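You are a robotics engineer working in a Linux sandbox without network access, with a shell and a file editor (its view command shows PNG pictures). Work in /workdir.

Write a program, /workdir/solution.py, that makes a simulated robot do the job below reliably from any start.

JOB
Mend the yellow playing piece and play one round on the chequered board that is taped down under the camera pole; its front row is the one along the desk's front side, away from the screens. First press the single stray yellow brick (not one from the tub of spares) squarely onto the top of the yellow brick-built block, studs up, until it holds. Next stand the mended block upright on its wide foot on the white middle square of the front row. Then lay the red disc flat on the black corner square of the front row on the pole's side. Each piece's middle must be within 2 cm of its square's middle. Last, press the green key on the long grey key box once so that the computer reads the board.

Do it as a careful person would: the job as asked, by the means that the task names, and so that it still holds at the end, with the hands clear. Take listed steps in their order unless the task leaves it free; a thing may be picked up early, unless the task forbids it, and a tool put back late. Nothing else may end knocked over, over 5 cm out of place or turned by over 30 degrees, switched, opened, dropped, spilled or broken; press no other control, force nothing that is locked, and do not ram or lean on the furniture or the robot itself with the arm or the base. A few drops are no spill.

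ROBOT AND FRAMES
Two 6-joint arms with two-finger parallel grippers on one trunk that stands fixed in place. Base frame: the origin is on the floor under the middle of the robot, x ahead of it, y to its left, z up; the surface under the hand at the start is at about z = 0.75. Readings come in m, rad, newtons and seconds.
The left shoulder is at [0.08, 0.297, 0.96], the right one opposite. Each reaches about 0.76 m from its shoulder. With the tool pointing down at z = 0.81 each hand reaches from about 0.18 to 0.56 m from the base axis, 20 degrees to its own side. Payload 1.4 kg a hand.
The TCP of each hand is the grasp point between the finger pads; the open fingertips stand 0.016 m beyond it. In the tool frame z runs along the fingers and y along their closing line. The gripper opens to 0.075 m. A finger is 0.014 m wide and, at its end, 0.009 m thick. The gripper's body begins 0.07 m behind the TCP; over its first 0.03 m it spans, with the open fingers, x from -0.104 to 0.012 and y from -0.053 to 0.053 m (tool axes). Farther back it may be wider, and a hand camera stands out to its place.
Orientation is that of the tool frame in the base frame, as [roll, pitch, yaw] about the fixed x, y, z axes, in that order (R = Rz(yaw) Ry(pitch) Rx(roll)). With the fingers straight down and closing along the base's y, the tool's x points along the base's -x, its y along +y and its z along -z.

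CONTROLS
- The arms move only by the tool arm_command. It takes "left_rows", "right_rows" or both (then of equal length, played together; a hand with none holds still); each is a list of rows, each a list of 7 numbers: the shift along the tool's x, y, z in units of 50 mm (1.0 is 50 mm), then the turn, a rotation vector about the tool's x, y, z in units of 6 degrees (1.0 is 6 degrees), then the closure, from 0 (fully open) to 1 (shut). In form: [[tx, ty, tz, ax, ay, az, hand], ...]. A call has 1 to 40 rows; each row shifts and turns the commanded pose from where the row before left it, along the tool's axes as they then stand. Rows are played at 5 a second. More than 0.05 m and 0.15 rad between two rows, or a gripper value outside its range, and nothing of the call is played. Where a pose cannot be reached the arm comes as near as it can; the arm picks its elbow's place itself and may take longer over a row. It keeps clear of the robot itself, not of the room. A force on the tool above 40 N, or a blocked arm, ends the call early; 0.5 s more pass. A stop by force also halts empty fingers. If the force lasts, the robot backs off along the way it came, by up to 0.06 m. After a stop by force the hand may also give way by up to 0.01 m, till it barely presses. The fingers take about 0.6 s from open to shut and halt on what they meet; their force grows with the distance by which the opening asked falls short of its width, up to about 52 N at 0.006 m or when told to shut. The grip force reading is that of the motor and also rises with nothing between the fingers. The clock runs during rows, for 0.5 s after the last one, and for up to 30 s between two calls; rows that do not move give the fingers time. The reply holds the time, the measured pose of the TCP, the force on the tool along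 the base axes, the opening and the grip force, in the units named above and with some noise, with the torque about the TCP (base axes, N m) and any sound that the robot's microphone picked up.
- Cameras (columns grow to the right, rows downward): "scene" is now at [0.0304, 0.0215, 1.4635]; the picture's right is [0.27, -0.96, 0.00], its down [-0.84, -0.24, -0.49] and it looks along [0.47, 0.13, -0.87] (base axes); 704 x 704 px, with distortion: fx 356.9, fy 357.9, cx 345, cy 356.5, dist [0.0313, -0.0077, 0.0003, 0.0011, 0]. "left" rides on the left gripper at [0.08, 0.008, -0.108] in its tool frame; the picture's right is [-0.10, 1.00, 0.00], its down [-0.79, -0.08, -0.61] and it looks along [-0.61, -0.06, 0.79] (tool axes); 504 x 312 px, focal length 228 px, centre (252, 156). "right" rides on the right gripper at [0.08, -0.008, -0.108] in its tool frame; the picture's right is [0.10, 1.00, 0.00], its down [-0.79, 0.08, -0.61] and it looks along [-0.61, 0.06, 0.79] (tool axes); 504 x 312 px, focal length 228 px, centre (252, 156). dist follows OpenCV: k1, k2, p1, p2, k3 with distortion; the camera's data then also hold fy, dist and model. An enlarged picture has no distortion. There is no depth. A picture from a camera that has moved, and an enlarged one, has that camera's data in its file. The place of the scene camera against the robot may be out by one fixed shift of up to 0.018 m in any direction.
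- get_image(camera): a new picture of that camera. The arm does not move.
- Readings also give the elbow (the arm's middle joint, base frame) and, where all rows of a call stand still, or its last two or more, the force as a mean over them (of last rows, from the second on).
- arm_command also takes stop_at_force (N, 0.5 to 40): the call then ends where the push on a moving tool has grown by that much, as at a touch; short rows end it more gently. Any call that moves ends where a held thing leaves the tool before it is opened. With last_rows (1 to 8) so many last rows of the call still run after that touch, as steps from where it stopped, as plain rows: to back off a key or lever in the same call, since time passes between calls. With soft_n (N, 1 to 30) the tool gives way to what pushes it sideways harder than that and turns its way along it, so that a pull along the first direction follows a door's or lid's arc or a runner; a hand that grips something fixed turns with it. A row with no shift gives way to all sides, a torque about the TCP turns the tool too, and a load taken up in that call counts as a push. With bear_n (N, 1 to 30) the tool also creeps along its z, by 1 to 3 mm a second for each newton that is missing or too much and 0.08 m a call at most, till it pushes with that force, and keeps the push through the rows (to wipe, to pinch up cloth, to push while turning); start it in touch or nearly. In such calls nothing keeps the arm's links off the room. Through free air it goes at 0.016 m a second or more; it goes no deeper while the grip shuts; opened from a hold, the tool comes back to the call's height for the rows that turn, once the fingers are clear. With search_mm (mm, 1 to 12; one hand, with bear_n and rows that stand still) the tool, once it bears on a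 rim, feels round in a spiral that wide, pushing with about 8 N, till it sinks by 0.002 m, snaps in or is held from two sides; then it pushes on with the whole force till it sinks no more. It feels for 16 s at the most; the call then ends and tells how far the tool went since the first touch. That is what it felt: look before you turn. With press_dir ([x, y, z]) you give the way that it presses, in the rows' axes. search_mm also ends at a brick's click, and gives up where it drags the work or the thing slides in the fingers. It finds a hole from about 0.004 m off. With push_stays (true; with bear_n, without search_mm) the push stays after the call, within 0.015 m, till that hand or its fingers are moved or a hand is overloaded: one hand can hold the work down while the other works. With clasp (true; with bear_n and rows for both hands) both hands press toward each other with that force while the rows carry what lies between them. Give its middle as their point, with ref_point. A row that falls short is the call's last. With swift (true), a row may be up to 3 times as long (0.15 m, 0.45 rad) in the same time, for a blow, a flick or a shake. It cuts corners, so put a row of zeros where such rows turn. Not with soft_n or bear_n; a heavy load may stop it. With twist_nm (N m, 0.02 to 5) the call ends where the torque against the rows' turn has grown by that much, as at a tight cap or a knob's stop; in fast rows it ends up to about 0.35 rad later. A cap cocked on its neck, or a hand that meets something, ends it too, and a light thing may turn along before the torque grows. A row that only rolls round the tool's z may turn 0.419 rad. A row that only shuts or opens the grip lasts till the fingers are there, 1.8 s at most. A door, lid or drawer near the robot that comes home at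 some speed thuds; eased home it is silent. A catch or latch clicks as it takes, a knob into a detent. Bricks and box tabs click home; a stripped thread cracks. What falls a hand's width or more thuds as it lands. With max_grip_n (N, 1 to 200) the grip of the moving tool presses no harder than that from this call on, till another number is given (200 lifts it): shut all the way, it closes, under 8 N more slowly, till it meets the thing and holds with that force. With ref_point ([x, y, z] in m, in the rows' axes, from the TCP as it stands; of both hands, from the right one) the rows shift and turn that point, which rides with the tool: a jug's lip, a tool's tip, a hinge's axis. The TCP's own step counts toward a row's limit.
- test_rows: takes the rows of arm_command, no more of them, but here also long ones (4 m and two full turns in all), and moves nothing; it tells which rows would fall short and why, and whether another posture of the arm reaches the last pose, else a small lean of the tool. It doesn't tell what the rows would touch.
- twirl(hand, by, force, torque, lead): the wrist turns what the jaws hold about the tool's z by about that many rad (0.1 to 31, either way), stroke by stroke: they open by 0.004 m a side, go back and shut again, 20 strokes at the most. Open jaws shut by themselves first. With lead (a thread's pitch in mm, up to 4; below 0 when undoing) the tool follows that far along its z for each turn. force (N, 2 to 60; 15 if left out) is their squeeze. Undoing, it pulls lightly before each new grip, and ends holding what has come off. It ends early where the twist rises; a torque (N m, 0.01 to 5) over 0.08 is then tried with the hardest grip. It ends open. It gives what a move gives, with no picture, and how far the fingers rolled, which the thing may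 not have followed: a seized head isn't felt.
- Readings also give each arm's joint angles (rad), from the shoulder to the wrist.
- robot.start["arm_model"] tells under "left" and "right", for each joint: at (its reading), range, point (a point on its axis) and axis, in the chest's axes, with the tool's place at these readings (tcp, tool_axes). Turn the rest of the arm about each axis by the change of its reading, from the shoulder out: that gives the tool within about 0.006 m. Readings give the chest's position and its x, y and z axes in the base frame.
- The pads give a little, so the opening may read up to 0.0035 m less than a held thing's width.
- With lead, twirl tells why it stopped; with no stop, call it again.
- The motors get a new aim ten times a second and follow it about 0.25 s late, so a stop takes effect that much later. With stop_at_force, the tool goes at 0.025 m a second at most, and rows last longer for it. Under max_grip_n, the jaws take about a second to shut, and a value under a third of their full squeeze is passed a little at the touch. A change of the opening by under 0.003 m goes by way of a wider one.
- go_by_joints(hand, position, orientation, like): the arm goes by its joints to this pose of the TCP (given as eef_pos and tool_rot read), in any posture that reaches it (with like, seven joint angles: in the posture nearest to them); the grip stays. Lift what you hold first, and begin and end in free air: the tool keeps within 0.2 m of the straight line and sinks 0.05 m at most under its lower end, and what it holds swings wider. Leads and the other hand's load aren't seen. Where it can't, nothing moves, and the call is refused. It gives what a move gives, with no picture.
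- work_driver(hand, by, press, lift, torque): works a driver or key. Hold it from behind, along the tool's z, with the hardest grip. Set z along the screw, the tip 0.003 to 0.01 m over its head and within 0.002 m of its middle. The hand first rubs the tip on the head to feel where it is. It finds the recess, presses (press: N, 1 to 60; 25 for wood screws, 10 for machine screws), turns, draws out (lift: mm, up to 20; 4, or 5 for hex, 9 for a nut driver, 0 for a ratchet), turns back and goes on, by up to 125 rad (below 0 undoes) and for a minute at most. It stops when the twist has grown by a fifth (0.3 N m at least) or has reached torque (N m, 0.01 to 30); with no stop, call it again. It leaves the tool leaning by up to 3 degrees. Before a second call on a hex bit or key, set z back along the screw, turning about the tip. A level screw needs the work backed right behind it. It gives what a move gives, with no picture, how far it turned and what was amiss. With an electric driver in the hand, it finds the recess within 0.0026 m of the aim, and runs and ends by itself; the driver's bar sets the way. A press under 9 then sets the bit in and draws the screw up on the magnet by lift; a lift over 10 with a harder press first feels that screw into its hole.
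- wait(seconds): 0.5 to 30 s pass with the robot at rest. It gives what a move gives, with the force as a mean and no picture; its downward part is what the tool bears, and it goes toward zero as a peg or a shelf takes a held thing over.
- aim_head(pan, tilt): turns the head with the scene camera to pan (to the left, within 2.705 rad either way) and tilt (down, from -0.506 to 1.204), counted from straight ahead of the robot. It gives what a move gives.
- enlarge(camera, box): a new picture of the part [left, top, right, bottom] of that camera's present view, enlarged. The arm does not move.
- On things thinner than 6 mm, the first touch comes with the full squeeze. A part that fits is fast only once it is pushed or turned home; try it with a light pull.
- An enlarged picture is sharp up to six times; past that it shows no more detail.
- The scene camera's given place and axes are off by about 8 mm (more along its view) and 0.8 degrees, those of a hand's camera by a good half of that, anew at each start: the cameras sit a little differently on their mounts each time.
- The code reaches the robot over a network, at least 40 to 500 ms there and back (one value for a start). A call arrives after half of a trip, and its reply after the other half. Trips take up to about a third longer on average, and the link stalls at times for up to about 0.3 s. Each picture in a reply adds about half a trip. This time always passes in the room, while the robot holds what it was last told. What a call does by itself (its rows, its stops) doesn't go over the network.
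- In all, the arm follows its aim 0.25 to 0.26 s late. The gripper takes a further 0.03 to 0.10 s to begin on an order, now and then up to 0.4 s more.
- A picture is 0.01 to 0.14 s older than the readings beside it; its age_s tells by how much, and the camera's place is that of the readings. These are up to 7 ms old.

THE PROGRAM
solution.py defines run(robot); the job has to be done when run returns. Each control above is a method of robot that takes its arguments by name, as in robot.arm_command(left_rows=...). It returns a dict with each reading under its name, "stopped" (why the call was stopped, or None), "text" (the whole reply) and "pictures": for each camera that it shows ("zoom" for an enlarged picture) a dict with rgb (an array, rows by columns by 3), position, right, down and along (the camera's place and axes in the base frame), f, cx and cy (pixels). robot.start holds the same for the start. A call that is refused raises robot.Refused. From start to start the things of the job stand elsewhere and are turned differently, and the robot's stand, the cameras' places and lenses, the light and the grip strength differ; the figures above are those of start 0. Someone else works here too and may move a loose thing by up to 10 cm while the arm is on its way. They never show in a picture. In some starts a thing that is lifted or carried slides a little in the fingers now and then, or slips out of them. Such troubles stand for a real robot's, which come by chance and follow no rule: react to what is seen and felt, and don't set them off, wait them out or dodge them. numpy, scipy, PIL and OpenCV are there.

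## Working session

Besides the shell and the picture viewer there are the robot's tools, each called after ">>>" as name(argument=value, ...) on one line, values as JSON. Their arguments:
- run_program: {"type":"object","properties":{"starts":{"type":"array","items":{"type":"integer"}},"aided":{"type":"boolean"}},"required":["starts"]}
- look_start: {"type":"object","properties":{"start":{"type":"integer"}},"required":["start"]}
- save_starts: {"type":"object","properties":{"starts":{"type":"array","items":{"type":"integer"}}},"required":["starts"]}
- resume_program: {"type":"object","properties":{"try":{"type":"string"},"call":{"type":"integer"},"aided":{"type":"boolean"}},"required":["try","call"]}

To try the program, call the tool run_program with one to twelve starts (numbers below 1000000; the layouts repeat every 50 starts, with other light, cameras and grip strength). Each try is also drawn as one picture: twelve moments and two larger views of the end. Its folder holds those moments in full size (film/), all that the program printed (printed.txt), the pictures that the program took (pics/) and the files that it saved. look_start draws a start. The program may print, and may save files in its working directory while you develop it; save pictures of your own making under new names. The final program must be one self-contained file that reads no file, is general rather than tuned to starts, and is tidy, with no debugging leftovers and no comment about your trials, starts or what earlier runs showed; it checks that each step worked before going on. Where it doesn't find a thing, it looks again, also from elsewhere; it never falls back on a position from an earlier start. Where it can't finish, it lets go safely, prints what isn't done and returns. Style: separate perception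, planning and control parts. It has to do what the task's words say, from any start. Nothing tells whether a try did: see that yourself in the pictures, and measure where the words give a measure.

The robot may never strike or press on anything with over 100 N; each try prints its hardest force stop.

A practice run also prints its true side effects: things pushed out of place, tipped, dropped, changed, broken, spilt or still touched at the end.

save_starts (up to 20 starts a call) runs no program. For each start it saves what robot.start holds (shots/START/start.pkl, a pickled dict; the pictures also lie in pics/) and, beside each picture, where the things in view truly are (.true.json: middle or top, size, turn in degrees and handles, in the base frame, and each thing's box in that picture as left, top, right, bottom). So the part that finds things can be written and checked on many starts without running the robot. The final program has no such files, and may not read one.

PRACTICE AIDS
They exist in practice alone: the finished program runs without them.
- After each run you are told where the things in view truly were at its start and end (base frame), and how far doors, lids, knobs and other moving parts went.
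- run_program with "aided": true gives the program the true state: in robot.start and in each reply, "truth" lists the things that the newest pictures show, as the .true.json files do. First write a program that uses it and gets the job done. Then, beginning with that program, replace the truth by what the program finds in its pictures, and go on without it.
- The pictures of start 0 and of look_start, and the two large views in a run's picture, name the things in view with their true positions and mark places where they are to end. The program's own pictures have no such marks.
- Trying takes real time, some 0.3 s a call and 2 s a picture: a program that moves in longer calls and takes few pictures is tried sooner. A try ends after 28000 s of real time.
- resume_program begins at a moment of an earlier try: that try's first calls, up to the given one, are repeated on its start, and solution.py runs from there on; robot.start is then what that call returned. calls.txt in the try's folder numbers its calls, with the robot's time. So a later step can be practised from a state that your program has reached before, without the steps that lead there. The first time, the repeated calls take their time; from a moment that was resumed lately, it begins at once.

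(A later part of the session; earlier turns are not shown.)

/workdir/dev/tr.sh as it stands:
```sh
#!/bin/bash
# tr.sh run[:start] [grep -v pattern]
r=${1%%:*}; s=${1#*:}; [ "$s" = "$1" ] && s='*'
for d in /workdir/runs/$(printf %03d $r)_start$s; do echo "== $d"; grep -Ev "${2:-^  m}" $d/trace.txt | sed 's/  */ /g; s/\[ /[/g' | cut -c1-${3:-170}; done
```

>>> run_program(starts=[34,8,9,10,12,14,15,19,24,27,30,38])

```text
start 34: the program ran to its end; ended at 207 s after 114 calls; force stops 0; side effects: block/foot tipped; block/foot was pushed out of place; block/foot came off; block/lower is still touched; block/middle is still touched; picture: runs/026_start34/film.png
truly, at the start (base frame, m): middle brick middle [0.181, 0.087, 0.774], turned 115.0 degrees; block middle [0.188, 0.09, 0.755], turned 115.0 degrees; front centre square top [0.529, 0.163, 0.753], turned -90.0 degrees; disc middle [0.334, -0.024, 0.753], turned 127.0 degrees; front right square top [0.529, 0.105, 0.753], turned -90.0 degrees; read key middle [0.549, -0.144, 0.782], slid to -0.0 (shut 0.0, open 0.002); top brick middle [0.32, 0.23, 0.755], turned -90.0 degrees; hint key middle [0.549, -0.178, 0.781], slid to -0.0 (shut 0.0, open 0.002); new key middle [0.549, -0.212, 0.781], slid to -0.0 (shut 0.0, open 0.002); key box middle [0.545, -0.22, 0.765], turned -90.0 degrees; save key middle [0.549, -0.246, 0.781], slid to -0.0 (shut 0.0, open 0.002); white wire middle [0.55, 0.501, 0.754]; level dial middle [0.547, -0.29, 0.788], turned to 0.0 degrees (shut 0.0, open 70.0); camera shutter middle [0.573, 0.141, 1.225], slid to 0.022 (shut 0.0, open 0.022); red wire middle [0.589, 0.518, 0.754]
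truly, at the end (base frame, m): middle brick middle [0.184, 0.086, 0.807], turned 128.0 degrees; block middle [0.191, 0.09, 0.787], turned 128.0 degrees; front centre square top [0.529, 0.163, 0.753], turned -90.0 degrees; disc middle [0.334, -0.024, 0.753], turned 127.0 degrees; front right square top [0.529, 0.105, 0.753], turned -90.0 degrees; read key middle [0.549, -0.144, 0.782], slid to -0.0 (shut 0.0, open 0.002); foot brick middle [0.2, 0.103, 0.755], turned 111.0 degrees; top brick middle [0.32, 0.23, 0.755], turned -90.0 degrees; level dial middle [0.547, -0.29, 0.788], turned to 0.0 degrees (shut 0.0, open 70.0); save key middle [0.549, -0.246, 0.781], slid to -0.0 (shut 0.0, open 0.002); new key middle [0.549, -0.212, 0.781], slid to -0.0 (shut 0.0, open 0.002); key box middle [0.545, -0.22, 0.765], turned -90.0 degrees; piece tray middle [0.575, -0.435, 0.761], turned -90.0 degrees; hint key middle [0.549, -0.178, 0.781], slid to -0.0 (shut 0.0, open 0.002); kitchen scale middle [0.57, -0.62, 0.759], turned -90.0 degrees
truly, parts that move: read key slides from 0 (shut) to 2 (open) mm: -0 at the start, -0 to -0 on the way, -0 at the end; hint key slides from 0 (shut) to 2 (open) mm: -0 at the start, -0 to -0 on the way, -0 at the end; new key slides from 0 (shut) to 2 (open) mm: -0 at the start, -0 to -0 on the way, -0 at the end; save key slides from 0 (shut) to 2 (open) mm: -0 at the start, -0 to -0 on the way, -0 at the end; level dial turns from 0 (shut) to 70 (open) degrees: 0 at the start, 0 to 0 on the way, 0 at the end; camera shutter slides from 0 (shut) to 22 (open) mm: 22 at the start, 22 to 22 on the way, 22 at the end
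Setback: the block is askew in the fingers
Setback: the left arm cannot go there
Setback: the left arm cannot go there
t95 rise<put_back pop 
Setback: the left arm cannot go there
Setback: the left arm cannot go there
Setback: the left arm cannot go there
Setback: the left arm cannot go there
Setback: the left arm cannot go there
Setback: the left arm cannot go there
Setback: the left arm cannot go there
Setback: the left arm cannot go there
Setback: the left arm cannot go there
Setback: the left arm cannot go there
Setback: the left arm cannot go there
Setback: the left arm cannot go there
Setback: the left arm cannot go there
Setback: the left arm cannot go there
Setback: the left arm cannot go there
Setback: the left arm cannot go there
Not done: press the brick onto the block; stand the block on its square; lay the disc on its square; press the green key

start 8: the program ran to its end; ended at 299 s after 191 calls; force stops 0; side effects: none; picture: runs/026_start8/film.png
truly, at the start (base frame, m): middle brick middle [0.401, 0.035, 0.774], turned 83.0 degrees; block middle [0.409, 0.034, 0.755], turned 83.0 degrees; front centre square top [0.529, 0.063, 0.753], turned -90.0 degrees; disc middle [0.375, -0.052, 0.753], turned 91.0 degrees; front right square top [0.529, 0.005, 0.753], turned -90.0 degrees; read key middle [0.549, -0.244, 0.782], slid to -0.0 (shut 0.0, open 0.002); top brick middle [0.32, 0.13, 0.755], turned -90.0 degrees; lower brick middle [0.401, 0.035, 0.764], turned 83.0 degrees; foot brick middle [0.393, 0.036, 0.755], turned 83.0 degrees; hint key middle [0.549, -0.278, 0.781], slid to -0.0 (shut 0.0, open 0.002); key box middle [0.545, -0.32, 0.765], turned -90.0 degrees; save key middle [0.549, -0.346, 0.781],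 slid to -0.0 (shut 0.0, open 0.002); level dial middle [0.547, -0.39, 0.788], turned to 0.0 degrees (shut 0.0, open 70.0); camera lead middle [0.709, -0.226, 1.079]; white wire middle [0.55, 0.4, 0.754]; camera shutter middle [0.573, 0.041, 1.225], slid to 0.022 (shut 0.0, open 0.022)
truly, at the end (base frame, m): middle brick middle [0.528, 0.068, 0.777], turned 60.0 degrees; block middle [0.535, 0.064, 0.758], turned 60.0 degrees; front centre square top [0.529, 0.063, 0.753], turned -90.0 degrees; disc middle [0.53, 0.004, 0.756], turned 37.0 degrees; front right square top [0.529, 0.005, 0.753], turned -90.0 degrees; read key middle [0.549, -0.244, 0.782], slid to -0.0 (shut 0.0, open 0.002); level dial middle [0.547, -0.39, 0.788], turned to 0.0 degrees (shut 0.0, open 70.0); save key middle [0.549, -0.346, 0.781], slid to -0.0 (shut 0.0, open 0.002); new key middle [0.549, -0.312, 0.781], slid to -0.0 (shut 0.0, open 0.002); key box middle [0.545, -0.32, 0.765], turned -90.0 degrees; hint key middle [0.549, -0.278, 0.781], slid to -0.0 (shut 0.0, open 0.002); white wire middle [0.55, 0.4, 0.754]; red wire middle [0.589, 0.418, 0.754]; piece tray middle [0.575, -0.535, 0.761], turned -90.0 degrees; top brick middle [0.528, 0.068, 0.787], turned -120.0 degrees
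truly, parts that move: read key slides from 0 (shut) to 2 (open) mm: -0 at the start, -0 to 1.5 on the way, -0 at the end; hint key slides from 0 (shut) to 2 (open) mm: -0 at the start, -0 to -0 on the way, -0 at the end; save key slides from 0 (shut) to 2 (open) mm: -0 at the start, -0 to -0 on the way, -0 at the end; level dial turns from 0 (shut) to 70 (open) degrees: 0 at the start, 0 to 0 on the way, 0 at the end; camera shutter slides from 0 (shut) to 22 (open) mm: 22 at the start, 22 to 22 on the way, 22 at the end; new key slides from 0 (shut) to 2 (open) mm: -0 at the start, -0 to -0 on the way, -0 at the end; wide monitor power key slides from 0 (shut) to 2 (open) mm: -0 at the start, -0 to -0 on the way, -0 at the end
t97 press<press snap 
t284 sink<tap click 
All steps are done.

start 9: the program ran to its end; ended at 354 s after 206 calls; force stops 0; side effects: none; picture: runs/026_start9/film.png
truly, at the start (base frame, m): middle brick middle [0.276, -0.055, 0.774], turned -140.0 degrees; block middle [0.271, -0.049, 0.755], turned -140.0 degrees; front centre square top [0.529, 0.063, 0.753], turned -90.0 degrees; disc middle [0.291, -0.302, 0.753], turned -56.0 degrees; front right square top [0.529, 0.005, 0.753], turned -90.0 degrees; read key middle [0.549, -0.244, 0.782], slid to -0.0 (shut 0.0, open 0.002); top brick middle [0.32, 0.13, 0.755], turned -90.0 degrees; lower brick middle [0.276, -0.055, 0.764], turned -140.0 degrees; foot brick middle [0.281, -0.061, 0.755], turned -140.0 degrees; hint key middle [0.549, -0.278, 0.781], slid to -0.0 (shut 0.0, open 0.002); new key middle [0.549, -0.312, 0.781], slid to -0.0 (shut 0.0, open 0.002); key box middle [0.545, -0.32, 0.765], turned -90.0 degrees; save key middle [0.549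, -0.346, 0.781], slid to -0.0 (shut 0.0, open 0.002); level dial middle [0.547, -0.39, 0.788], turned to 0.0 degrees (shut 0.0, open 70.0); camera shutter middle [0.573, 0.041, 1.225], slid to 0.022 (shut 0.0, open 0.022); camera lead middle [0.709, -0.226, 1.079]
truly, at the end (base frame, m): middle brick middle [0.53, 0.067, 0.777], turned -29.0 degrees; block middle [0.527, 0.06, 0.758], turned -29.0 degrees; front centre square top [0.529, 0.063, 0.753], turned -90.0 degrees; disc middle [0.536, 0.004, 0.756], turned 48.0 degrees; front right square top [0.529, 0.005, 0.753], turned -90.0 degrees; read key middle [0.549, -0.244, 0.782], slid to -0.0 (shut 0.0, open 0.002); level dial middle [0.547, -0.39, 0.788], turned to 0.0 degrees (shut 0.0, open 70.0); save key middle [0.549, -0.346, 0.781], slid to -0.0 (shut 0.0, open 0.002); new key middle [0.549, -0.312, 0.781], slid to -0.0 (shut 0.0, open 0.002); key box middle [0.545, -0.32, 0.765], turned -90.0 degrees; hint key middle [0.549, -0.278, 0.781], slid to -0.0 (shut 0.0, open 0.002); white wire middle [0.55, 0.4, 0.754]; red wire middle [0.589, 0.418, 0.754]; piece tray middle [0.575, -0.535, 0.761], turned -90.0 degrees; top brick middle [0.53, 0.067, 0.787], turned 151.0 degrees
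truly, parts that move: read key slides from 0 (shut) to 2 (open) mm: -0 at the start, -0 to 1.5 on the way, -0 at the end; hint key slides from 0 (shut) to 2 (open) mm: -0 at the start, -0 to -0 on the way, -0 at the end; new key slides from 0 (shut) to 2 (open) mm: -0 at the start, -0 to -0 on the way, -0 at the end; save key slides from 0 (shut) to 2 (open) mm: -0 at the start, -0 to -0 on the way, -0 at the end; level dial turns from 0 (shut) to 70 (open) degrees: 0 at the start, 0 to 0 on the way, 0 at the end; camera shutter slides from 0 (shut) to 22 (open) mm: 22 at the start, 22 to 22 on the way, 22 at the end; upright monitor power key slides from 0 (shut) to 2 (open) mm: -0 at the start, -0 to -0 on the way, -0 at the end; wide monitor power key slides from 0 (shut) to 2 (open) mm: -0 at the start, -0 to -0 on the way, -0 at the end
t144 press<press snap 
t338 sink<tap click 
All steps are done.

start 10: the program ran to its end; ended at 252 s after 177 calls; force stops 0; side effects: none; picture: runs/026_start10/film.png
truly, at the start (base frame, m): middle brick middle [0.248, 0.031, 0.774], turned -116.0 degrees; block middle [0.241, 0.034, 0.755], turned -116.0 degrees; front centre square top [0.529, 0.063, 0.753], turned -90.0 degrees; disc middle [0.431, -0.277, 0.753], turned 160.0 degrees; front right square top [0.529, 0.005, 0.753], turned -90.0 degrees; read key middle [0.549, -0.244, 0.782], slid to -0.0 (shut 0.0, open 0.002); top brick middle [0.32, 0.13, 0.755], turned -90.0 degrees; lower brick middle [0.248, 0.031, 0.764], turned -116.0 degrees; foot brick middle [0.255, 0.027, 0.755], turned -116.0 degrees; hint key middle [0.549, -0.278, 0.781], slid to -0.0 (shut 0.0, open 0.002); new key middle [0.549, -0.312, 0.781], slid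 to -0.0 (shut 0.0, open 0.002); key box middle [0.545, -0.32, 0.765], turned -90.0 degrees; save key middle [0.549, -0.346, 0.781], slid to -0.0 (shut 0.0, open 0.002); level dial middle [0.547, -0.39, 0.788], turned to 0.0 degrees (shut 0.0, open 70.0); camera shutter middle [0.573, 0.041, 1.225], slid to 0.022 (shut 0.0, open 0.022); camera lead middle [0.709, -0.226, 1.079]
truly, at the end (base frame, m): middle brick middle [0.529, 0.065, 0.777], turned -30.0 degrees; block middle [0.525, 0.058, 0.758], turned -30.0 degrees; front centre square top [0.529, 0.063, 0.753], turned -90.0 degrees; disc middle [0.542, 0.01, 0.756], turned -115.0 degrees; front right square top [0.529, 0.005, 0.753], turned -90.0 degrees; read key middle [0.549, -0.244, 0.782], slid to -0.0 (shut 0.0, open 0.002); level dial middle [0.547, -0.39, 0.788], turned to 0.0 degrees (shut 0.0, open 70.0); save key middle [0.549, -0.346, 0.781], slid to -0.0 (shut 0.0, open 0.002); new key middle [0.549, -0.312, 0.781], slid to -0.0 (shut 0.0, open 0.002); key box middle [0.545, -0.32, 0.765], turned -90.0 degrees; hint key middle [0.549, -0.278, 0.781], slid to -0.0 (shut 0.0, open 0.002); white wire middle [0.55, 0.4, 0.754]; red wire middle [0.589, 0.418, 0.754]; piece tray middle [0.575, -0.535, 0.761], turned -90.0 degrees; computer mouse middle [0.52, 0.635, 0.769], turned -82.0 degrees
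truly, parts that move: read key slides from 0 (shut) to 2 (open) mm: -0 at the start, -0 to 1.5 on the way, -0 at the end; hint key slides from 0 (shut) to 2 (open) mm: -0 at the start, -0 to -0 on the way, -0 at the end; new key slides from 0 (shut) to 2 (open) mm: -0 at the start, -0 to -0 on the way, -0 at the end; save key slides from 0 (shut) to 2 (open) mm: -0 at the start, -0 to -0 on the way, -0 at the end; level dial turns from 0 (shut) to 70 (open) degrees: 0 at the start, 0 to 0 on the way, 0 at the end; camera shutter slides from 0 (shut) to 22 (open) mm: 22 at the start, 22 to 22 on the way, 22 at the end; upright monitor power key slides from 0 (shut) to 2 (open) mm: -0 at the start, -0 to -0 on the way, -0 at the end; wide monitor power key slides from 0 (shut) to 2 (open) mm: -0 at the start, -0 to -0 on the way, -0 at the end
t66 press<press snap 
t238 sink<tap click 
All steps are done.

start 12: the program ran to its end; ended at 355 s after 183 calls; force stops 0; side effects: none; picture: runs/026_start12/film.png
truly, at the start (base frame, m): middle brick middle [0.339, 0.013, 0.774], turned 179.0 degrees; block middle [0.339, 0.021, 0.755], turned 179.0 degrees; front centre square top [0.479, 0.063, 0.753], turned -90.0 degrees; disc middle [0.305, -0.185, 0.753], turned -78.0 degrees; front right square top [0.479, 0.005, 0.753], turned -90.0 degrees; read key middle [0.499, -0.244, 0.782], slid to -0.0 (shut 0.0, open 0.002); top brick middle [0.27, 0.13, 0.755], turned -90.0 degrees; lower brick middle [0.339, 0.013, 0.764], turned 179.0 degrees; foot brick middle [0.339, 0.005, 0.755], turned 179.0 degrees; hint key middle [0.499, -0.278, 0.781], slid to -0.0 (shut 0.0, open 0.002); new key middle [0.499, -0.312, 0.781], slid to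 -0.0 (shut 0.0, open 0.002); camera shutter middle [0.523, 0.041, 1.225], slid to 0.022 (shut 0.0, open 0.022); key box middle [0.495, -0.32, 0.765], turned -90.0 degrees; save key middle [0.499, -0.346, 0.781], slid to -0.0 (shut 0.0, open 0.002); level dial middle [0.497, -0.39, 0.788], turned to 0.0 degrees (shut 0.0, open 70.0); camera lead middle [0.659, -0.226, 1.079]
truly, at the end (base frame, m): middle brick middle [0.48, 0.071, 0.777], turned 45.0 degrees; block middle [0.485, 0.065, 0.758], turned 45.0 degrees; front centre square top [0.479, 0.063, 0.753], turned -90.0 degrees; disc middle [0.481, 0.006, 0.756], turned -99.0 degrees; front right square top [0.479, 0.005, 0.753], turned -90.0 degrees; read key middle [0.499, -0.244, 0.782], slid to -0.0 (shut 0.0, open 0.002); level dial middle [0.497, -0.39, 0.788], turned to 0.0 degrees (shut 0.0, open 70.0); save key middle [0.499, -0.346, 0.781], slid to -0.0 (shut 0.0, open 0.002); new key middle [0.499, -0.312, 0.781], slid to -0.0 (shut 0.0, open 0.002); key box middle [0.495, -0.32, 0.765], turned -90.0 degrees; hint key middle [0.499, -0.278, 0.781], slid to -0.0 (shut 0.0, open 0.002); white wire middle [0.5, 0.4, 0.754]; red wire middle [0.539, 0.418, 0.754]; piece tray middle [0.525, -0.535, 0.761], turned -90.0 degrees; blue data plug middle [0.619, 0.359, 0.758], turned -62.0 degrees; top brick middle [0.48, 0.071, 0.787], turned -135.0 degrees
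truly, parts that move: read key slides from 0 (shut) to 2 (open) mm: -0 at the start, -0 to 1.5 on the way, -0 at the end; hint key slides from 0 (shut) to 2 (open) mm: -0 at the start, -0 to -0 on the way, -0 at the end; new key slides from 0 (shut) to 2 (open) mm: -0 at the start, -0 to -0 on the way, -0 at the end; camera shutter slides from 0 (shut) to 22 (open) mm: 22 at the start, 22 to 22 on the way, 22 at the end; save key slides from 0 (shut) to 2 (open) mm: -0 at the start, -0 to -0 on the way, -0 at the end; level dial turns from 0 (shut) to 70 (open) degrees: 0 at the start, 0 to 0 on the way, 0 at the end; upright monitor power key slides from 0 (shut) to 2 (open) mm: -0 at the start, -0 to -0 on the way, -0 at the end; brighter key slides from 0 (shut) to 2 (open) mm: -0 at the start, -0 to -0 on the way, -0 at the end
t118 press<press snap 
t337 sink<tap click 
All steps are done.

start 14: the program ran to its end; ended at 256 s after 162 calls; force stops 0; side effects: none; picture: runs/026_start14/film.png
truly, at the start (base frame, m): middle brick middle [0.378, 0.158, 0.774], turned 58.0 degrees; block middle [0.385, 0.154, 0.755], turned 58.0 degrees; front centre square top [0.529, 0.113, 0.753], turned -90.0 degrees; disc middle [0.271, -0.103, 0.753], turned -170.0 degrees; front right square top [0.529, 0.055, 0.753], turned -90.0 degrees; read key middle [0.549, -0.194, 0.782], slid to -0.0 (shut 0.0, open 0.002); lower brick middle [0.378, 0.158, 0.764], turned 58.0 degrees; top brick middle [0.32, 0.18, 0.755], turned -90.0 degrees; foot brick middle [0.371, 0.162, 0.755], turned 58.0 degrees; hint key middle [0.549, -0.228, 0.781], slid to -0.0 (shut 0.0, open 0.002); new key middle [0.549, -0.262, 0.781], slid to -0.0 (shut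 0.0, open 0.002); key box middle [0.545, -0.27, 0.765], turned -90.0 degrees; save key middle [0.549, -0.296, 0.781], slid to -0.0 (shut 0.0, open 0.002); camera shutter middle [0.573, 0.091, 1.225], slid to 0.022 (shut 0.0, open 0.022); level dial middle [0.547, -0.34, 0.788], turned to 0.0 degrees (shut 0.0, open 70.0); white wire middle [0.55, 0.45, 0.754]
truly, at the end (base frame, m): middle brick middle [0.53, 0.118, 0.777], turned 75.0 degrees; block middle [0.538, 0.116, 0.758], turned 75.0 degrees; front centre square top [0.529, 0.113, 0.753], turned -90.0 degrees; disc middle [0.532, 0.048, 0.756], turned -150.0 degrees; front right square top [0.529, 0.055, 0.753], turned -90.0 degrees; read key middle [0.549, -0.194, 0.782], slid to -0.0 (shut 0.0, open 0.002); level dial middle [0.547, -0.34, 0.788], turned to 0.0 degrees (shut 0.0, open 70.0); save key middle [0.549, -0.296, 0.781], slid to -0.0 (shut 0.0, open 0.002); new key middle [0.549, -0.262, 0.781], slid to -0.0 (shut 0.0, open 0.002); key box middle [0.545, -0.27, 0.765], turned -90.0 degrees; white wire middle [0.55, 0.45, 0.754]; hint key middle [0.549, -0.228, 0.781], slid to -0.0 (shut 0.0, open 0.002); piece tray middle [0.575, -0.485, 0.761], turned -90.0 degrees; red wire middle [0.589, 0.468, 0.754]; top brick middle [0.53, 0.118, 0.787], turned 75.0 degrees; foot brick middle [0.522, 0.12, 0.758], turned 75.0 degrees
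truly, parts that move: read key slides from 0 (shut) to 2 (open) mm: -0 at the start, -0 to 1.5 on the way, -0 at the end; hint key slides from 0 (shut) to 2 (open) mm: -0 at the start, -0 to -0 on the way, -0 at the end; new key slides from 0 (shut) to 2 (open) mm: -0 at the start, -0 to -0 on the way, -0 at the end; save key slides from 0 (shut) to 2 (open) mm: -0 at the start, -0 to -0 on the way, -0 at the end; camera shutter slides from 0 (shut) to 22 (open) mm: 22 at the start, 22 to 22 on the way, 22 at the end; level dial turns from 0 (shut) to 70 (open) degrees: 0 at the start, 0 to 0 on the way, 0 at the end; wide monitor power key slides from 0 (shut) to 2 (open) mm: -0 at the start, -0 to -0 on the way, -0 at the end; upright monitor power key slides from 0 (shut) to 2 (open) mm: -0 at the start, -0 to -0 on the way, -0 at the end
t81 press<press snap 
t241 sink<tap click 
All steps are done.

start 15: the program ran to its end; ended at 286 s after 175 calls; force stops 0; side effects: none; picture: runs/026_start15/film.png
truly, at the start (base frame, m): middle brick middle [0.372, 0.127, 0.774], turned 119.0 degrees; front centre square top [0.529, 0.113, 0.753], turned -90.0 degrees; disc middle [0.375, -0.155, 0.753], turned -13.0 degrees; front right square top [0.529, 0.055, 0.753], turned -90.0 degrees; read key middle [0.549, -0.194, 0.782], slid to -0.0 (shut 0.0, open 0.002); lower brick middle [0.372, 0.127, 0.764], turned 119.0 degrees; foot brick middle [0.365, 0.123, 0.755], turned 119.0 degrees; top brick middle [0.32, 0.18, 0.755], turned -90.0 degrees; hint key middle [0.549, -0.228, 0.781], slid to -0.0 (shut 0.0, open 0.002); new key middle [0.549, -0.262, 0.781], slid to -0.0 (shut 0.0, open 0.002); key box middle [0.545, -0.27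, 0.765], turned -90.0 degrees; save key middle [0.549, -0.296, 0.781], slid to -0.0 (shut 0.0, open 0.002); level dial middle [0.547, -0.34, 0.788], turned to 0.0 degrees (shut 0.0, open 70.0); camera shutter middle [0.573, 0.091, 1.225], slid to 0.022 (shut 0.0, open 0.022); camera lead middle [0.709, -0.176, 1.079]
truly, at the end (base frame, m): middle brick middle [0.526, 0.117, 0.777], turned 165.0 degrees; block middle [0.528, 0.125, 0.758], turned 165.0 degrees; front centre square top [0.529, 0.113, 0.753], turned -90.0 degrees; disc middle [0.533, 0.055, 0.756], turned -80.0 degrees; front right square top [0.529, 0.055, 0.753], turned -90.0 degrees; read key middle [0.549, -0.194, 0.782], slid to -0.0 (shut 0.0, open 0.002); level dial middle [0.547, -0.34, 0.788], turned to 0.0 degrees (shut 0.0, open 70.0); save key middle [0.549, -0.296, 0.781], slid to -0.0 (shut 0.0, open 0.002); new key middle [0.549, -0.262, 0.781], slid to -0.0 (shut 0.0, open 0.002); key box middle [0.545, -0.27, 0.765], turned -90.0 degrees; white wire middle [0.55, 0.45, 0.754]; hint key middle [0.549, -0.228, 0.781], slid to -0.0 (shut 0.0, open 0.002); piece tray middle [0.575, -0.485, 0.761], turned -90.0 degrees; red wire middle [0.589, 0.468, 0.754]; top brick middle [0.526, 0.117, 0.787], turned -15.0 degrees; lower brick middle [0.526, 0.117, 0.768], turned 165.0 degrees
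truly, parts that move: read key slides from 0 (shut) to 2 (open) mm: -0 at the start, -0 to 1.5 on the way, -0 at the end; hint key slides from 0 (shut) to 2 (open) mm: -0 at the start, -0 to -0 on the way, -0 at the end; new key slides from 0 (shut) to 2 (open) mm: -0 at the start, -0 to -0 on the way, -0 at the end; save key slides from 0 (shut) to 2 (open) mm: -0 at the start, -0 to -0 on the way, -0 at the end; level dial turns from 0 (shut) to 70 (open) degrees: 0 at the start, 0 to 0 on the way, 0 at the end; camera shutter slides from 0 (shut) to 22 (open) mm: 22 at the start, 22 to 22 on the way, 22 at the end; wide monitor power key slides from 0 (shut) to 2 (open) mm: -0 at the start, -0 to -0 on the way, -0 at the end
t91 press<press snap 
t271 sink<tap click 
All steps are done.

start 19: the program ran to its end; ended at 656 s after 305 calls; force stops 0; side effects: none; picture: runs/026_start19/film.png
truly, at the start (base frame, m): middle brick middle [0.232, -0.044, 0.774], turned -89.0 degrees; block middle [0.224, -0.044, 0.755], turned -89.0 degrees; front centre square top [0.529, 0.063, 0.753], turned -90.0 degrees; disc middle [0.211, -0.139, 0.753], turned 61.0 degrees; front right square top [0.529, 0.005, 0.753], turned -90.0 degrees; read key middle [0.549, -0.244, 0.782], slid to -0.0 (shut 0.0, open 0.002); top brick middle [0.32, 0.13, 0.755], turned -90.0 degrees; hint key middle [0.549, -0.278, 0.781], slid to -0.0 (shut 0.0, open 0.002); new key middle [0.549, -0.312, 0.781], slid to -0.0 (shut 0.0, open 0.002); key box middle [0.545, -0.32, 0.765], turned -90.0 degrees; save key middle [0.549, -0.346, 0.781], slid to -0.0 (shut 0.0, open 0.002); camera shutter middle [0.573, 0.041, 1.225], slid to 0.022 (shut 0.0, open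 0.022); camera lead middle [0.709, -0.226, 1.079]; white wire middle [0.55, 0.4, 0.754]; piece tray middle [0.575, -0.535, 0.761], turned -90.0 degrees
truly, at the end (base frame, m): middle brick middle [0.531, 0.066, 0.777], turned -119.0 degrees; block middle [0.524, 0.07, 0.758], turned -119.0 degrees; front centre square top [0.529, 0.063, 0.753], turned -90.0 degrees; disc middle [0.183, -0.141, 0.753], turned 44.0 degrees; front right square top [0.529, 0.005, 0.753], turned -90.0 degrees; read key middle [0.549, -0.244, 0.782], slid to -0.0 (shut 0.0, open 0.002); level dial middle [0.547, -0.39, 0.788], turned to 0.0 degrees (shut 0.0, open 70.0); save key middle [0.549, -0.346, 0.781], slid to -0.0 (shut 0.0, open 0.002); white wire middle [0.55, 0.4, 0.754]; new key middle [0.549, -0.312, 0.781], slid to -0.0 (shut 0.0, open 0.002); key box middle [0.545, -0.32, 0.765], turned -90.0 degrees; hint key middle [0.549, -0.278, 0.781], slid to -0.0 (shut 0.0, open 0.002); red wire middle [0.589, 0.418, 0.754]; computer mouse middle [0.52, 0.635, 0.769], turned -82.0 degrees; piece tray middle [0.575, -0.535, 0.761], turned -90.0 degrees; top brick middle [0.531, 0.066, 0.787], turned -119.0 degrees
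truly, parts that move: read key slides from 0 (shut) to 2 (open) mm: -0 at the start, -0 to -0 on the way, -0 at the end; hint key slides from 0 (shut) to 2 (open) mm: -0 at the start, -0 to -0 on the way, -0 at the end; new key slides from 0 (shut) to 2 (open) mm: -0 at the start, -0 to -0 on the way, -0 at the end; save key slides from 0 (shut) to 2 (open) mm: -0 at the start, -0 to -0 on the way, -0 at the end; camera shutter slides from 0 (shut) to 22 (open) mm: 22 at the start, 22 to 22 on the way, 22 at the end; level dial turns from 0 (shut) to 70 (open) degrees: 0 at the start, 0 to 0 on the way, 0 at the end; wide monitor power key slides from 0 (shut) to 2 (open) mm: -0 at the start, -0 to -0 on the way, -0 at the end
t95 press<press snap 
Setback: the fingers missed the disc
Setback: the disc cannot be taken to its place
Setback: the disc cannot be taken to its place
Setback: the disc cannot be taken to its place
Setback: the disc cannot be taken to its place
Setback: the disc cannot be taken to its place
Setback: the disc cannot be taken to its place
Setback: the disc cannot be taken to its place
Setback: the disc cannot be taken to its place
Setback: the disc cannot be taken to its place
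Setback: the disc cannot be taken to its place
Setback: the disc cannot be taken to its place
Setback: the disc cannot be taken to its place
Not done: lay the disc on its square; press the green key

start 24: the program ran to its end; ended at 416 s after 259 calls; force stops 0; side effects: none; picture: runs/026_start24/film.png
truly, at the start (base frame, m): middle brick middle [0.451, 0.239, 0.774], turned -158.0 degrees; block middle [0.448, 0.247, 0.755], turned -158.0 degrees; front centre square top [0.666, -0.012, 0.753], turned -135.0 degrees; disc middle [0.267, -0.077, 0.753], turned -61.0 degrees; front right square top [0.625, -0.053, 0.753], turned -135.0 degrees; read key middle [0.463, -0.242, 0.782], slid to -0.0 (shut 0.0, open 0.002); hint key middle [0.439, -0.266, 0.781], slid to -0.0 (shut 0.0, open 0.002); new key middle [0.415, -0.291, 0.781], slid to -0.0 (shut 0.0, open 0.002); save key middle [0.391, -0.315, 0.781], slid to -0.0 (shut 0.0, open 0.002); key box middle [0.407, -0.293, 0.765], turned -135.0 degrees; level dial middle [0.359, -0.344, 0.788], turned to 0.0 degrees (shut 0.0, open 70.0); lower brick middle [0.451, 0.239, 0.764], turned -158.0 degrees; camera lead middle [0.589, -0.343, 1.079]; foot brick middle [0.454, 0.232, 0.755], turned -158.0 degrees; piece tray middle [0.276, -0.467, 0.761], turned -135.0 degrees; top brick middle [0.566, 0.184, 0.755], turned -135.0 degrees
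truly, at the end (base frame, m): middle brick middle [0.664, -0.005, 0.777], turned -120.0 degrees; block middle [0.657, -0.001, 0.758], turned -120.0 degrees; front centre square top [0.666, -0.012, 0.753], turned -135.0 degrees; disc middle [0.628, -0.054, 0.756], turned -169.0 degrees; front right square top [0.625, -0.053, 0.753], turned -135.0 degrees; read key middle [0.463, -0.242, 0.782], slid to -0.0 (shut 0.0, open 0.002); level dial middle [0.359, -0.344, 0.788], turned to 0.0 degrees (shut 0.0, open 70.0); piece tray middle [0.276, -0.467, 0.761], turned -135.0 degrees; save key middle [0.391, -0.315, 0.781], slid to -0.0 (shut 0.0, open 0.002); new key middle [0.415, -0.291, 0.781], slid to -0.0 (shut 0.0, open 0.002); key box middle [0.407, -0.293, 0.765], turned -135.0 degrees; hint key middle [0.439, -0.266, 0.781], slid to -0.0 (shut 0.0, open 0.002); spare brick middle [0.424, -0.541, 0.759], turned -48.0 degrees; spare brick middle [0.439, -0.526, 0.759], turned -45.0 degrees; spare brick middle [0.455, -0.51, 0.759], turned -40.0 degrees; kitchen scale middle [0.142, -0.594, 0.759], turned -135.0 degrees
truly, parts that move: read key slides from 0 (shut) to 2 (open) mm: -0 at the start, -0 to 1.5 on the way, -0 at the end; hint key slides from 0 (shut) to 2 (open) mm: -0 at the start, -0 to -0 on the way, -0 at the end; new key slides from 0 (shut) to 2 (open) mm: -0 at the start, -0 to -0 on the way, -0 at the end; save key slides from 0 (shut) to 2 (open) mm: -0 at the start, -0 to -0 on the way, -0 at the end; level dial turns from 0 (shut) to 70 (open) degrees: 0 at the start, 0 to 0 on the way, 0 at the end; computer power key slides from 0 (shut) to 2 (open) mm: -0 at the start, -0 to -0 on the way, -0 at the end
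t217 press<press snap 
t401 sink<tap click 
All steps are done.

start 27: the program ran to its end; ended at 566 s after 312 calls; force stops 0; side effects: none; picture: runs/026_start27/film.png
truly, at the start (base frame, m): middle brick middle [0.233, 0.209, 0.774], turned -74.0 degrees; block middle [0.225, 0.207, 0.755], turned -74.0 degrees; front centre square top [0.479, 0.163, 0.753], turned -90.0 degrees; disc middle [0.269, -0.017, 0.753], turned -105.0 degrees; front right square top [0.479, 0.105, 0.753], turned -90.0 degrees; read key middle [0.499, -0.144, 0.782], slid to -0.0 (shut 0.0, open 0.002); top brick middle [0.27, 0.23, 0.755], turned -90.0 degrees; lower brick middle [0.233, 0.209, 0.764], turned -74.0 degrees; foot brick middle [0.241, 0.211, 0.755], turned -74.0 degrees; hint key middle [0.499, -0.178, 0.781], slid to -0.0 (shut 0.0, open 0.002); new key middle [0.499, -0.212, 0.781], slid to -0.0 (shut 0.0, open 0.002); camera shutter middle [0.523, 0.141, 1.225], slid to 0.022 (shut 0.0, open 0.022); key box middle [0.495, -0.22, 0.765], turned -90.0 degrees; save key middle [0.499, -0.246, 0.781], slid to -0.0 (shut 0.0, open 0.002); white wire middle [0.5, 0.5, 0.754]; level dial middle [0.497, -0.29, 0.788], turned to 0.0 degrees (shut 0.0, open 70.0)
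truly, at the end (base frame, m): middle brick middle [0.475, 0.171, 0.777], turned 165.0 degrees; block middle [0.477, 0.179, 0.758], turned 165.0 degrees; front centre square top [0.479, 0.163, 0.753], turned -90.0 degrees; disc middle [0.48, 0.102, 0.756], turned -145.0 degrees; front right square top [0.479, 0.105, 0.753], turned -90.0 degrees; read key middle [0.499, -0.144, 0.782], slid to -0.0 (shut 0.0, open 0.002); level dial middle [0.497, -0.29, 0.788], turned to 0.0 degrees (shut 0.0, open 70.0); save key middle [0.499, -0.246, 0.781], slid to -0.0 (shut 0.0, open 0.002); white wire middle [0.5, 0.5, 0.754]; top brick middle [0.475, 0.171, 0.787], turned 165.0 degrees; piece tray middle [0.525, -0.435, 0.761], turned -90.0 degrees; new key middle [0.499, -0.212, 0.781], slid to -0.0 (shut 0.0, open 0.002); key box middle [0.495, -0.22, 0.765], turned -90.0 degrees; lower brick middle [0.475, 0.171, 0.768], turned 165.0 degrees; foot brick middle [0.473, 0.163, 0.758], turned 165.0 degrees; hint key middle [0.499, -0.178, 0.781], slid to -0.0 (shut 0.0, open 0.002)
truly, parts that move: read key slides from 0 (shut) to 2 (open) mm: -0 at the start, -0 to 1.5 on the way, -0 at the end; hint key slides from 0 (shut) to 2 (open) mm: -0 at the start, -0 to -0 on the way, -0 at the end; new key slides from 0 (shut) to 2 (open) mm: -0 at the start, -0 to -0 on the way, -0 at the end; camera shutter slides from 0 (shut) to 22 (open) mm: 22 at the start, 22 to 22 on the way, 22 at the end; save key slides from 0 (shut) to 2 (open) mm: -0 at the start, -0 to -0 on the way, -0 at the end; level dial turns from 0 (shut) to 70 (open) degrees: 0 at the start, 0 to 0 on the way, 0 at the end
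t78 press<press snap 
t307 run_in<set_down  stopped in row 3 (left hand): the arm was blocked (forearm on something outside)
Setback: stopped in row 3 (left hand): the arm was blocked (forearm on something outside); the commanded pose is now the measured one
t405 run_in<set_down  stopped in row 4 (left hand): the arm was blocked (forearm on something outside)
Setback: stopped in row 4 (left hand): the arm was blocked (forearm on something outside); the commanded pose is now the measured one
t548 sink<tap click 
All steps are done.

start 30: the program ran to its end; ended at 244 s after 167 calls; force stops 0; side effects: none; picture: runs/026_start30/film.png
truly, at the start (base frame, m): middle brick middle [0.249, 0.027, 0.774], turned 37.0 degrees; block middle [0.254, 0.021, 0.755], turned 37.0 degrees; front centre square top [0.529, 0.113, 0.753], turned -90.0 degrees; disc middle [0.424, -0.05, 0.755], turned 170.0 degrees; front right square top [0.529, 0.055, 0.753], turned -90.0 degrees; read key middle [0.549, -0.194, 0.782], slid to -0.0 (shut 0.0, open 0.002); top brick middle [0.32, 0.18, 0.755], turned -90.0 degrees; lower brick middle [0.249, 0.027, 0.764], turned 37.0 degrees; foot brick middle [0.244, 0.033, 0.755], turned 37.0 degrees; camera shutter middle [0.573, 0.091, 1.225], slid to 0.022 (shut 0.0, open 0.022); hint key middle [0.549, -0.228, 0.781], slid to -0.0 (shut 0.0, open 0.002); new key middle [0.549, -0.262, 0.781], slid to -0.0 (shut 0.0, open 0.002); key box middle [0.545, -0.27, 0.765], turned -90.0 degrees; save key middle [0.549, -0.296, 0.781], slid to -0.0 (shut 0.0, open 0.002); level dial middle [0.547, -0.34, 0.788], turned to 0.0 degrees (shut 0.0, open 70.0)
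truly, at the end (base frame, m): middle brick middle [0.53, 0.116, 0.777], turned 149.0 degrees; block middle [0.535, 0.123, 0.758], turned 149.0 degrees; front centre square top [0.529, 0.113, 0.753], turned -90.0 degrees; disc middle [0.527, 0.051, 0.756], turned 163.0 degrees; front right square top [0.529, 0.055, 0.753], turned -90.0 degrees; read key middle [0.549, -0.194, 0.782], slid to -0.0 (shut 0.0, open 0.002); level dial middle [0.547, -0.34, 0.788], turned to 0.0 degrees (shut 0.0, open 70.0); save key middle [0.549, -0.296, 0.781], slid to -0.0 (shut 0.0, open 0.002); new key middle [0.549, -0.262, 0.781], slid to -0.0 (shut 0.0, open 0.002); key box middle [0.545, -0.27, 0.765], turned -90.0 degrees; white wire middle [0.55, 0.45, 0.754]; hint key middle [0.549, -0.228, 0.781], slid to -0.0 (shut 0.0, open 0.002); piece tray middle [0.575, -0.485, 0.761], turned -90.0 degrees; red wire middle [0.589, 0.468, 0.754]; top brick middle [0.53, 0.116, 0.787], turned -31.0 degrees; lower brick middle [0.53, 0.116, 0.768], turned 149.0 degrees
truly, parts that move: read key slides from 0 (shut) to 2 (open) mm: -0 at the start, -0 to 1.5 on the way, -0 at the end; camera shutter slides from 0 (shut) to 22 (open) mm: 22 at the start, 22 to 22 on the way, 22 at the end; hint key slides from 0 (shut) to 2 (open) mm: -0 at the start, -0 to -0 on the way, -0 at the end; new key slides from 0 (shut) to 2 (open) mm: -0 at the start, -0 to -0 on the way, -0 at the end; save key slides from 0 (shut) to 2 (open) mm: -0 at the start, -0 to -0 on the way, -0 at the end; level dial turns from 0 (shut) to 70 (open) degrees: 0 at the start, 0 to 0 on the way, 0 at the end; upright monitor power key slides from 0 (shut) to 2 (open) mm: -0 at the start, -0 to -0 on the way, -0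 at the end; wide monitor power key slides from 0 (shut) to 2 (open) mm: -0 at the start, -0 to -0 on the way, -0 at the end
t64 press<press snap 
t231 sink<tap click 
All steps are done.

start 38: the program ran to its end; ended at 328 s after 191 calls; force stops 0; side effects: none; picture: runs/026_start38/film.png
truly, at the start (base frame, m): middle brick middle [0.238, -0.006, 0.774], turned 56.0 degrees; block middle [0.245, -0.011, 0.755], turned 56.0 degrees; front centre square top [0.579, 0.063, 0.753], turned -90.0 degrees; disc middle [0.315, -0.265, 0.753], turned -82.0 degrees; front right square top [0.579, 0.005, 0.753], turned -90.0 degrees; read key middle [0.599, -0.244, 0.782], slid to -0.0 (shut 0.0, open 0.002); lower brick middle [0.238, -0.006, 0.764], turned 56.0 degrees; foot brick middle [0.231, -0.002, 0.755], turned 56.0 degrees; top brick middle [0.37, 0.13, 0.755], turned -90.0 degrees; hint key middle [0.599, -0.278, 0.781], slid to -0.0 (shut 0.0, open 0.002); key box middle [0.595, -0.32, 0.765], turned -90.0 degrees; save key middle [0.599, -0.346, 0.781], slid to -0.0 (shut 0.0, open 0.002); level dial middle [0.597, -0.39, 0.788], turned to 0.0 degrees (shut 0.0, open 70.0); camera shutter middle [0.623, 0.041, 1.225], slid to 0.022 (shut 0.0, open 0.022); camera lead middle [0.759, -0.226, 1.079]
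truly, at the end (base frame, m): middle brick middle [0.581, 0.066, 0.777], turned 150.0 degrees; block middle [0.585, 0.073, 0.758], turned 150.0 degrees; front centre square top [0.579, 0.063, 0.753], turned -90.0 degrees; disc middle [0.581, 0.004, 0.756], turned -132.0 degrees; front right square top [0.579, 0.005, 0.753], turned -90.0 degrees; read key middle [0.599, -0.244, 0.782], slid to -0.0 (shut 0.0, open 0.002); level dial middle [0.597, -0.39, 0.788], turned to 0.0 degrees (shut 0.0, open 70.0); save key middle [0.599, -0.346, 0.781], slid to -0.0 (shut 0.0, open 0.002); new key middle [0.599, -0.312, 0.781], slid to -0.0 (shut 0.0, open 0.002); key box middle [0.595, -0.32, 0.765], turned -90.0 degrees; hint key middle [0.599, -0.278, 0.781], slid to -0.0 (shut 0.0, open 0.002); white wire middle [0.6, 0.4, 0.754]; red wire middle [0.639, 0.418, 0.754]; computer mouse middle [0.57, 0.635, 0.769], turned -82.0 degrees
truly, parts that move: read key slides from 0 (shut) to 2 (open) mm: -0 at the start, -0 to 1.5 on the way, -0 at the end; hint key slides from 0 (shut) to 2 (open) mm: -0 at the start, -0 to -0 on the way, -0 at the end; save key slides from 0 (shut) to 2 (open) mm: -0 at the start, -0 to -0 on the way, -0 at the end; level dial turns from 0 (shut) to 70 (open) degrees: 0 at the start, 0 to 0 on the way, 0 at the end; camera shutter slides from 0 (shut) to 22 (open) mm: 22 at the start, 22 to 22 on the way, 22 at the end; new key slides from 0 (shut) to 2 (open) mm: -0 at the start, -0 to -0 on the way, -0 at the end; upright monitor power key slides from 0 (shut) to 2 (open) mm: -0 at the start, -0 to -0 on the way, -0 at the end; brighter key slides from 0 (shut) to 2 (open) mm: -0 at the start, -0 to -0 on the way, -0 at the end
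t78 press<press snap 
Setback: the fingertips are not over the green key
t311 sink<tap click 
All steps are done.
```

```bash
cd /workdir; dev/tr.sh 26:19 zzz 150 | awk '/plan_transfer disc/{f=1} f' | head -34; dev/tr.sh 26:34 zzz 170 | awk '/plan_transfer/{f=1} f' | head -36
```

```text
plan_transfer disc left m0.35 w49 hold [0. 40.5 159.2] goal [525.5 -3. 753. -0. 0. -179.6]
plan_transfer disc right m0.92 w49 hold [0. -28.6 -0. ] goal [334. 56.6 750. -0. 0. 150. ]
plan_transfer disc right m1.08 w49 hold [0. 28.6 90. ] goal [525.5 -3. 753. -0. 0. 135.4]
 m158 r travel<pick_up t291 [250.2 -146.5 826.8] F0.5 op63.1 
 p60 sight_piece e54 o0.95 up1.0 DISC 0.90 [207.7 -128.3 751.1 1.2 0.4 0.4]
 m161 r pick_up<work_on t294 [250.8 -130.4 827.8] F0.9 op63.1 
 m162 r run_in<pick_up t296 [216.4 -128.3 783.4] F2.0 op63.1 
 m163 r run_in<pick_up t298 [214.4 -127.4 777.7] F2.0 op63.1 
 p61 track_piece e55 o0.96 up1.0 DISC 0.91 [204.3 -129.1 750.9 6.8 -1.4 -0.1]
 m165 r run_in<pick_up t301 [207.9 -132.6 777.1] F2.4 op63.1 
 m166 r run_in<pick_up t303 [209.7 -132.4 777.5] F1.9 op63.1 
 p62 track_piece e56 o0.96 up1.0 DISC 0.91 [204.9 -129.9 751.2 2.5 -4.4 0. ]
 m168 r sink<pick_up t306 [209. -132.4 769.7] F4.7 op63.1 
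 p63 track_piece e56 o0.96 up1.0 DISC 0.91 [204.4 -130.1 751.1 1.5 -3.4 0.4]
 m170 r sink<pick_up t308 [209. -132.3 769.4] F6.5 op63.1 
 m171 r set_opening<pick_up t313 [207.9 -134.5 767.6] F4.9 op0.0 
PRINT Setback: the fingers missed the disc
 m172 r rise<recover t316 [241.7 -140.2 828.4] F-2.9 op0.0 
 m173 r travel<park t320 [262.8 -379.2 969.5] F1.2 op0.0 
 p65 find_pieces BRICK NONE ['0.58', '0.54', '0.61', '0.55']
 p65 find_pieces BLOCK NONE ['0.44', '0.47', '0.39', '0.44']
 p65 find_pieces e208 o0.89 up1.0 MENDED 0.65 [533.1 62.5 743.4 -0. -0. 61.5]
 p66 find_pieces DISC NONE []
find_pieces mended block [526.4 61.6 753. -0. -0. 61.5]
 m179 l travel<strip_views t335 [261.3 199.9 880.3] F0.9 op74.8 
find_pieces 
 m181 l travel<strip_views t340 [259.1 40.8 879.9] F-0.7 op74.8 
 p69 find_pieces e83 o0.94 up1.0 DISC 0.87 [171.6 -145.3 761.6 -2.2 1. -15.1]
find_pieces disc [166.4 -159.5 750. -0. 0. -15.1]
plan_transfer None
plan_transfer None
PRINT Setback: the disc cannot be taken to its place
 m184 l travel<park t349 [263. 381.3 968.4] F1.0 op74.8 
 p71 find_pieces BRICK NONE ['0.58', '0.55', '0.51', '0.49']
plan_transfer None
plan_transfer block left m-0.26 w32 hold [0. -28.6 102.2] goal [321.3 106.6 750. -0. 0. 150. ]
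plan_transfer brick left m1.18 w16 hold [-0. 0. 180.] goal [321.3 106.6 750. -0. 0. -150. ]
plan_transfer brick left m1.20 w32 hold [0. 0. 90.] goal [321.3 106.6 778.8 -0. 0. -30. ]
plan_transfer None
 m26 l travel<pick_up t56 [208.3 92.3 828.8] F2.0 op46.1 
 p15 sight_piece e147 o0.88 up1.0 BLOCK 0.66 [180.2 87.8 751.7 -0.7 1.8 113.6]
 m29 l pick_up<work_on t58 [210.8 93.4 827.9] F0.1 op46.1 
 m30 l run_in<pick_up t60 [188.9 90.8 806.7] F1.1 op46.1 
 m31 l run_in<pick_up t62 [185. 87.7 805.2] F1.7 op46.1 
 m32 l run_in<pick_up t65 [185.8 88. 803.7] F2.1 op46.1 
 p16 track_piece e100 o0.84 up1.0 BLOCK 0.65 [178.8 86.7 750.9 -0.7 -0.3 113.5]
 m34 l sink<pick_up t67 [185.9 88.2 782.3] F2.1 op46.1 
 p17 track_piece e111 o0.87 up1.0 BLOCK 0.65 [179.1 87.1 750.3 0. -0.1 113.7]
 m36 l sink<pick_up t70 [186.1 87.7 780.7] F2.3 op46.1 
 m37 l set_opening<pick_up t71 [185.7 88.2 779.5] F1.3 op34.1 
 m38 l rise<pick_up t74 [205.8 92.1 816.6] F-2.5 op34.1 
 p18 gauge_hold edges BLOCK 0.64 [198.7 90.8 787.7 0.1 0.5 113.1]
 p18 gauge_hold e111 o0.87 up1.0 BLOCK 0.64 [198.7 90.8 787.7 0.1 0.5 113.1]
gauge_hold [9.5 -0.1 -28.3 0. -30.4 90.1]
 m40 l travel<carry_over t79 [321.8 113.3 811.3] F-1.6 op34.1 
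 p19 gauge_hold edges BLOCK 0.40 [321.7 110.3 781.7 4.9 -3.8 148.1]
 p19 gauge_hold BLOCK NONE ['0.48', '0.40']
gauge_hold None
PRINT Setback: the block is askew in the fingers
 m42 l rise<put_back t82 [317.3 113.7 832.2] F-2.7 op34.1 
 m43 l travel<put_back t85 [212.8 99.5 823.6] F-1.7 op34.1 
 m44 l run_in<set_down t86 [187.4 94.4 811.4] F-0.8 op34.1 (row 3: the arm would meet the robot's body; short by 0.005 m and 0.0 rad)
PRINT Setback: the left arm cannot go there
 m45 l rise<put_back t88 [198.6 98.5 834.9] F-2.4 op34.1 
 m46 l travel<put_back t90 [207.4 99.9 827.4] F1.2 op34.1 
 m47 l run_in<set_down t92 [191. 90.8 809.4] F1.9 op34.1 
 m48 l run_in<set_down t93 [187.4 87.7 812.8] F-0.6 op34.1 (row 4: the arm would meet the robot's body; short by 0.005 m and 0.017 rad)
PRINT Setback: the left arm cannot go there
 m49 l rise<put_back t95 [198.9 93.6 835.2] F-3.0 op34.1 pop 
 m50 l travel<put_back t97 [209.2 99.8 826.3] F1.1 op34.1 
```

```bash
cd /workdir; dev/tr.sh 26:27 zzz 130 | grep -B9 -A3 "arm was blocked" | grep -v PRINT | head -34;  dev/tr.sh 26:27 zzz 150 | grep plan_transfer
```

```text
gauge_hold [-0.1 0.4 -15.6 -0. 0. 90. ]
 p60 place board BOARD 0.74 [538.5 159. 754.2 -1.5 -0.4 0.1]
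 m167 l place<work_on t299 [470.5 86.5 804.2] F2.4 op48.1 
 p61 place board BOARD 0.73 [539.6 161.4 754.9 -0.7 -0.7 0.4]
 m169 l place<work_on t302 [470.7 87.3 804.7] F2.0 op48.1 
 p62 gauge_hold edges DISC 0.76 [471. 86.9 789. -1. 0. -34.8]
gauge_hold [-0. 0.3 -15.8 -0. -0.4 90. ]
 m171 l run_in<set_down t304 [473.8 88.8 801.8] F8.2 op48.1 
 m172 l run_in<set_down t306 [472.6 90.9 801.5] F14.0 op48.1 
 m173 l run_in<set_down t307 [465.5 94.7 803.9] F1.1 op48.1 stopped in row 3 (left hand): the arm was blocked (forearm on somethin
 m174 l rise<put_back t310 [461.4 97.2 812.9] F-2.6 op48.1 
 m175 l travel<put_back t316 [273.9 -26.7 804.6] F-1.0 op48.1 
 m176 l run_in<set_down t317 [267.1 -23.8 799.8] F-1.3 op48.1 
--
gauge_hold [-0.7 0.3 -15.9 0. -0.1 90. ]
 p73 place board BOARD 0.77 [538.8 159.2 754.3 -1.6 -0.5 0. ]
 m219 l place<work_on t396 [473.6 82.6 802.1] F2.4 op48.0 
 p74 place board BOARD 0.75 [539.9 160.7 754.9 -0.8 -0.9 0.2]
 m221 l place<work_on t398 [474. 84. 802.2] F2.5 op48.0 
 p75 gauge_hold edges DISC 0.78 [475.1 83.9 786.1 -2.2 -2.1 -43.8]
gauge_hold [-0.6 0.3 -16.1 0. -0.3 89.9]
 m223 l run_in<set_down t401 [474.5 86.5 801.3] F7.0 op48.0 
 m224 l run_in<set_down t403 [472.5 89.2 801.4] F12.5 op48.0 
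 m225 l run_in<set_down t405 [463.2 90.3 804.7] F1.2 op48.0 stopped in row 4 (left hand): the arm was blocked (forearm on somethin
 m226 l rise<put_back t406 [464. 92.8 812.2] F-2.9 op48.0 
 m227 l travel<put_back t412 [278.9 -26.2 801.8] F-1.3 op48.0 
 m228 l run_in<set_down t413 [266.5 -27.5 800.9] F-1.1 op48.0 
plan_transfer brick left m0.85 w32 hold [0. -9.9 90. ] goal [219.7 193. 778.8 -0. 0. 106.5]
plan_transfer mended block left m0.40 w32 hold [-0. -9.9 90. ] goal [466.2 151. 753. -0. 0. 165.2]
plan_transfer mended block left m1.08 w32 hold [0. -19.6 90. ] goal [310.4 97.3 750. -0. 0. -30. ]
plan_transfer mended block left m1.19 w32 hold [-0. 0. 90.] goal [466.2 151. 753. -0. 0. -14.8]
plan_transfer mended block left m1.19 w32 hold [-0. -0. -90.] goal [466.2 151. 753. -0. 0. 165.2]
plan_transfer disc left m1.18 w49 hold [0. 0. 90.] goal [466.5 87. 753. -0. 0. -29.8]
plan_transfer disc left m1.08 w49 hold [-0. -0. 90.] goal [466.5 87. 753. -0. 0. -29.8]
plan_transfer disc right m1.07 w49 hold [-0. 28.6 -90. ] goal [466.5 87. 753. -0. 0. -44.8]
```

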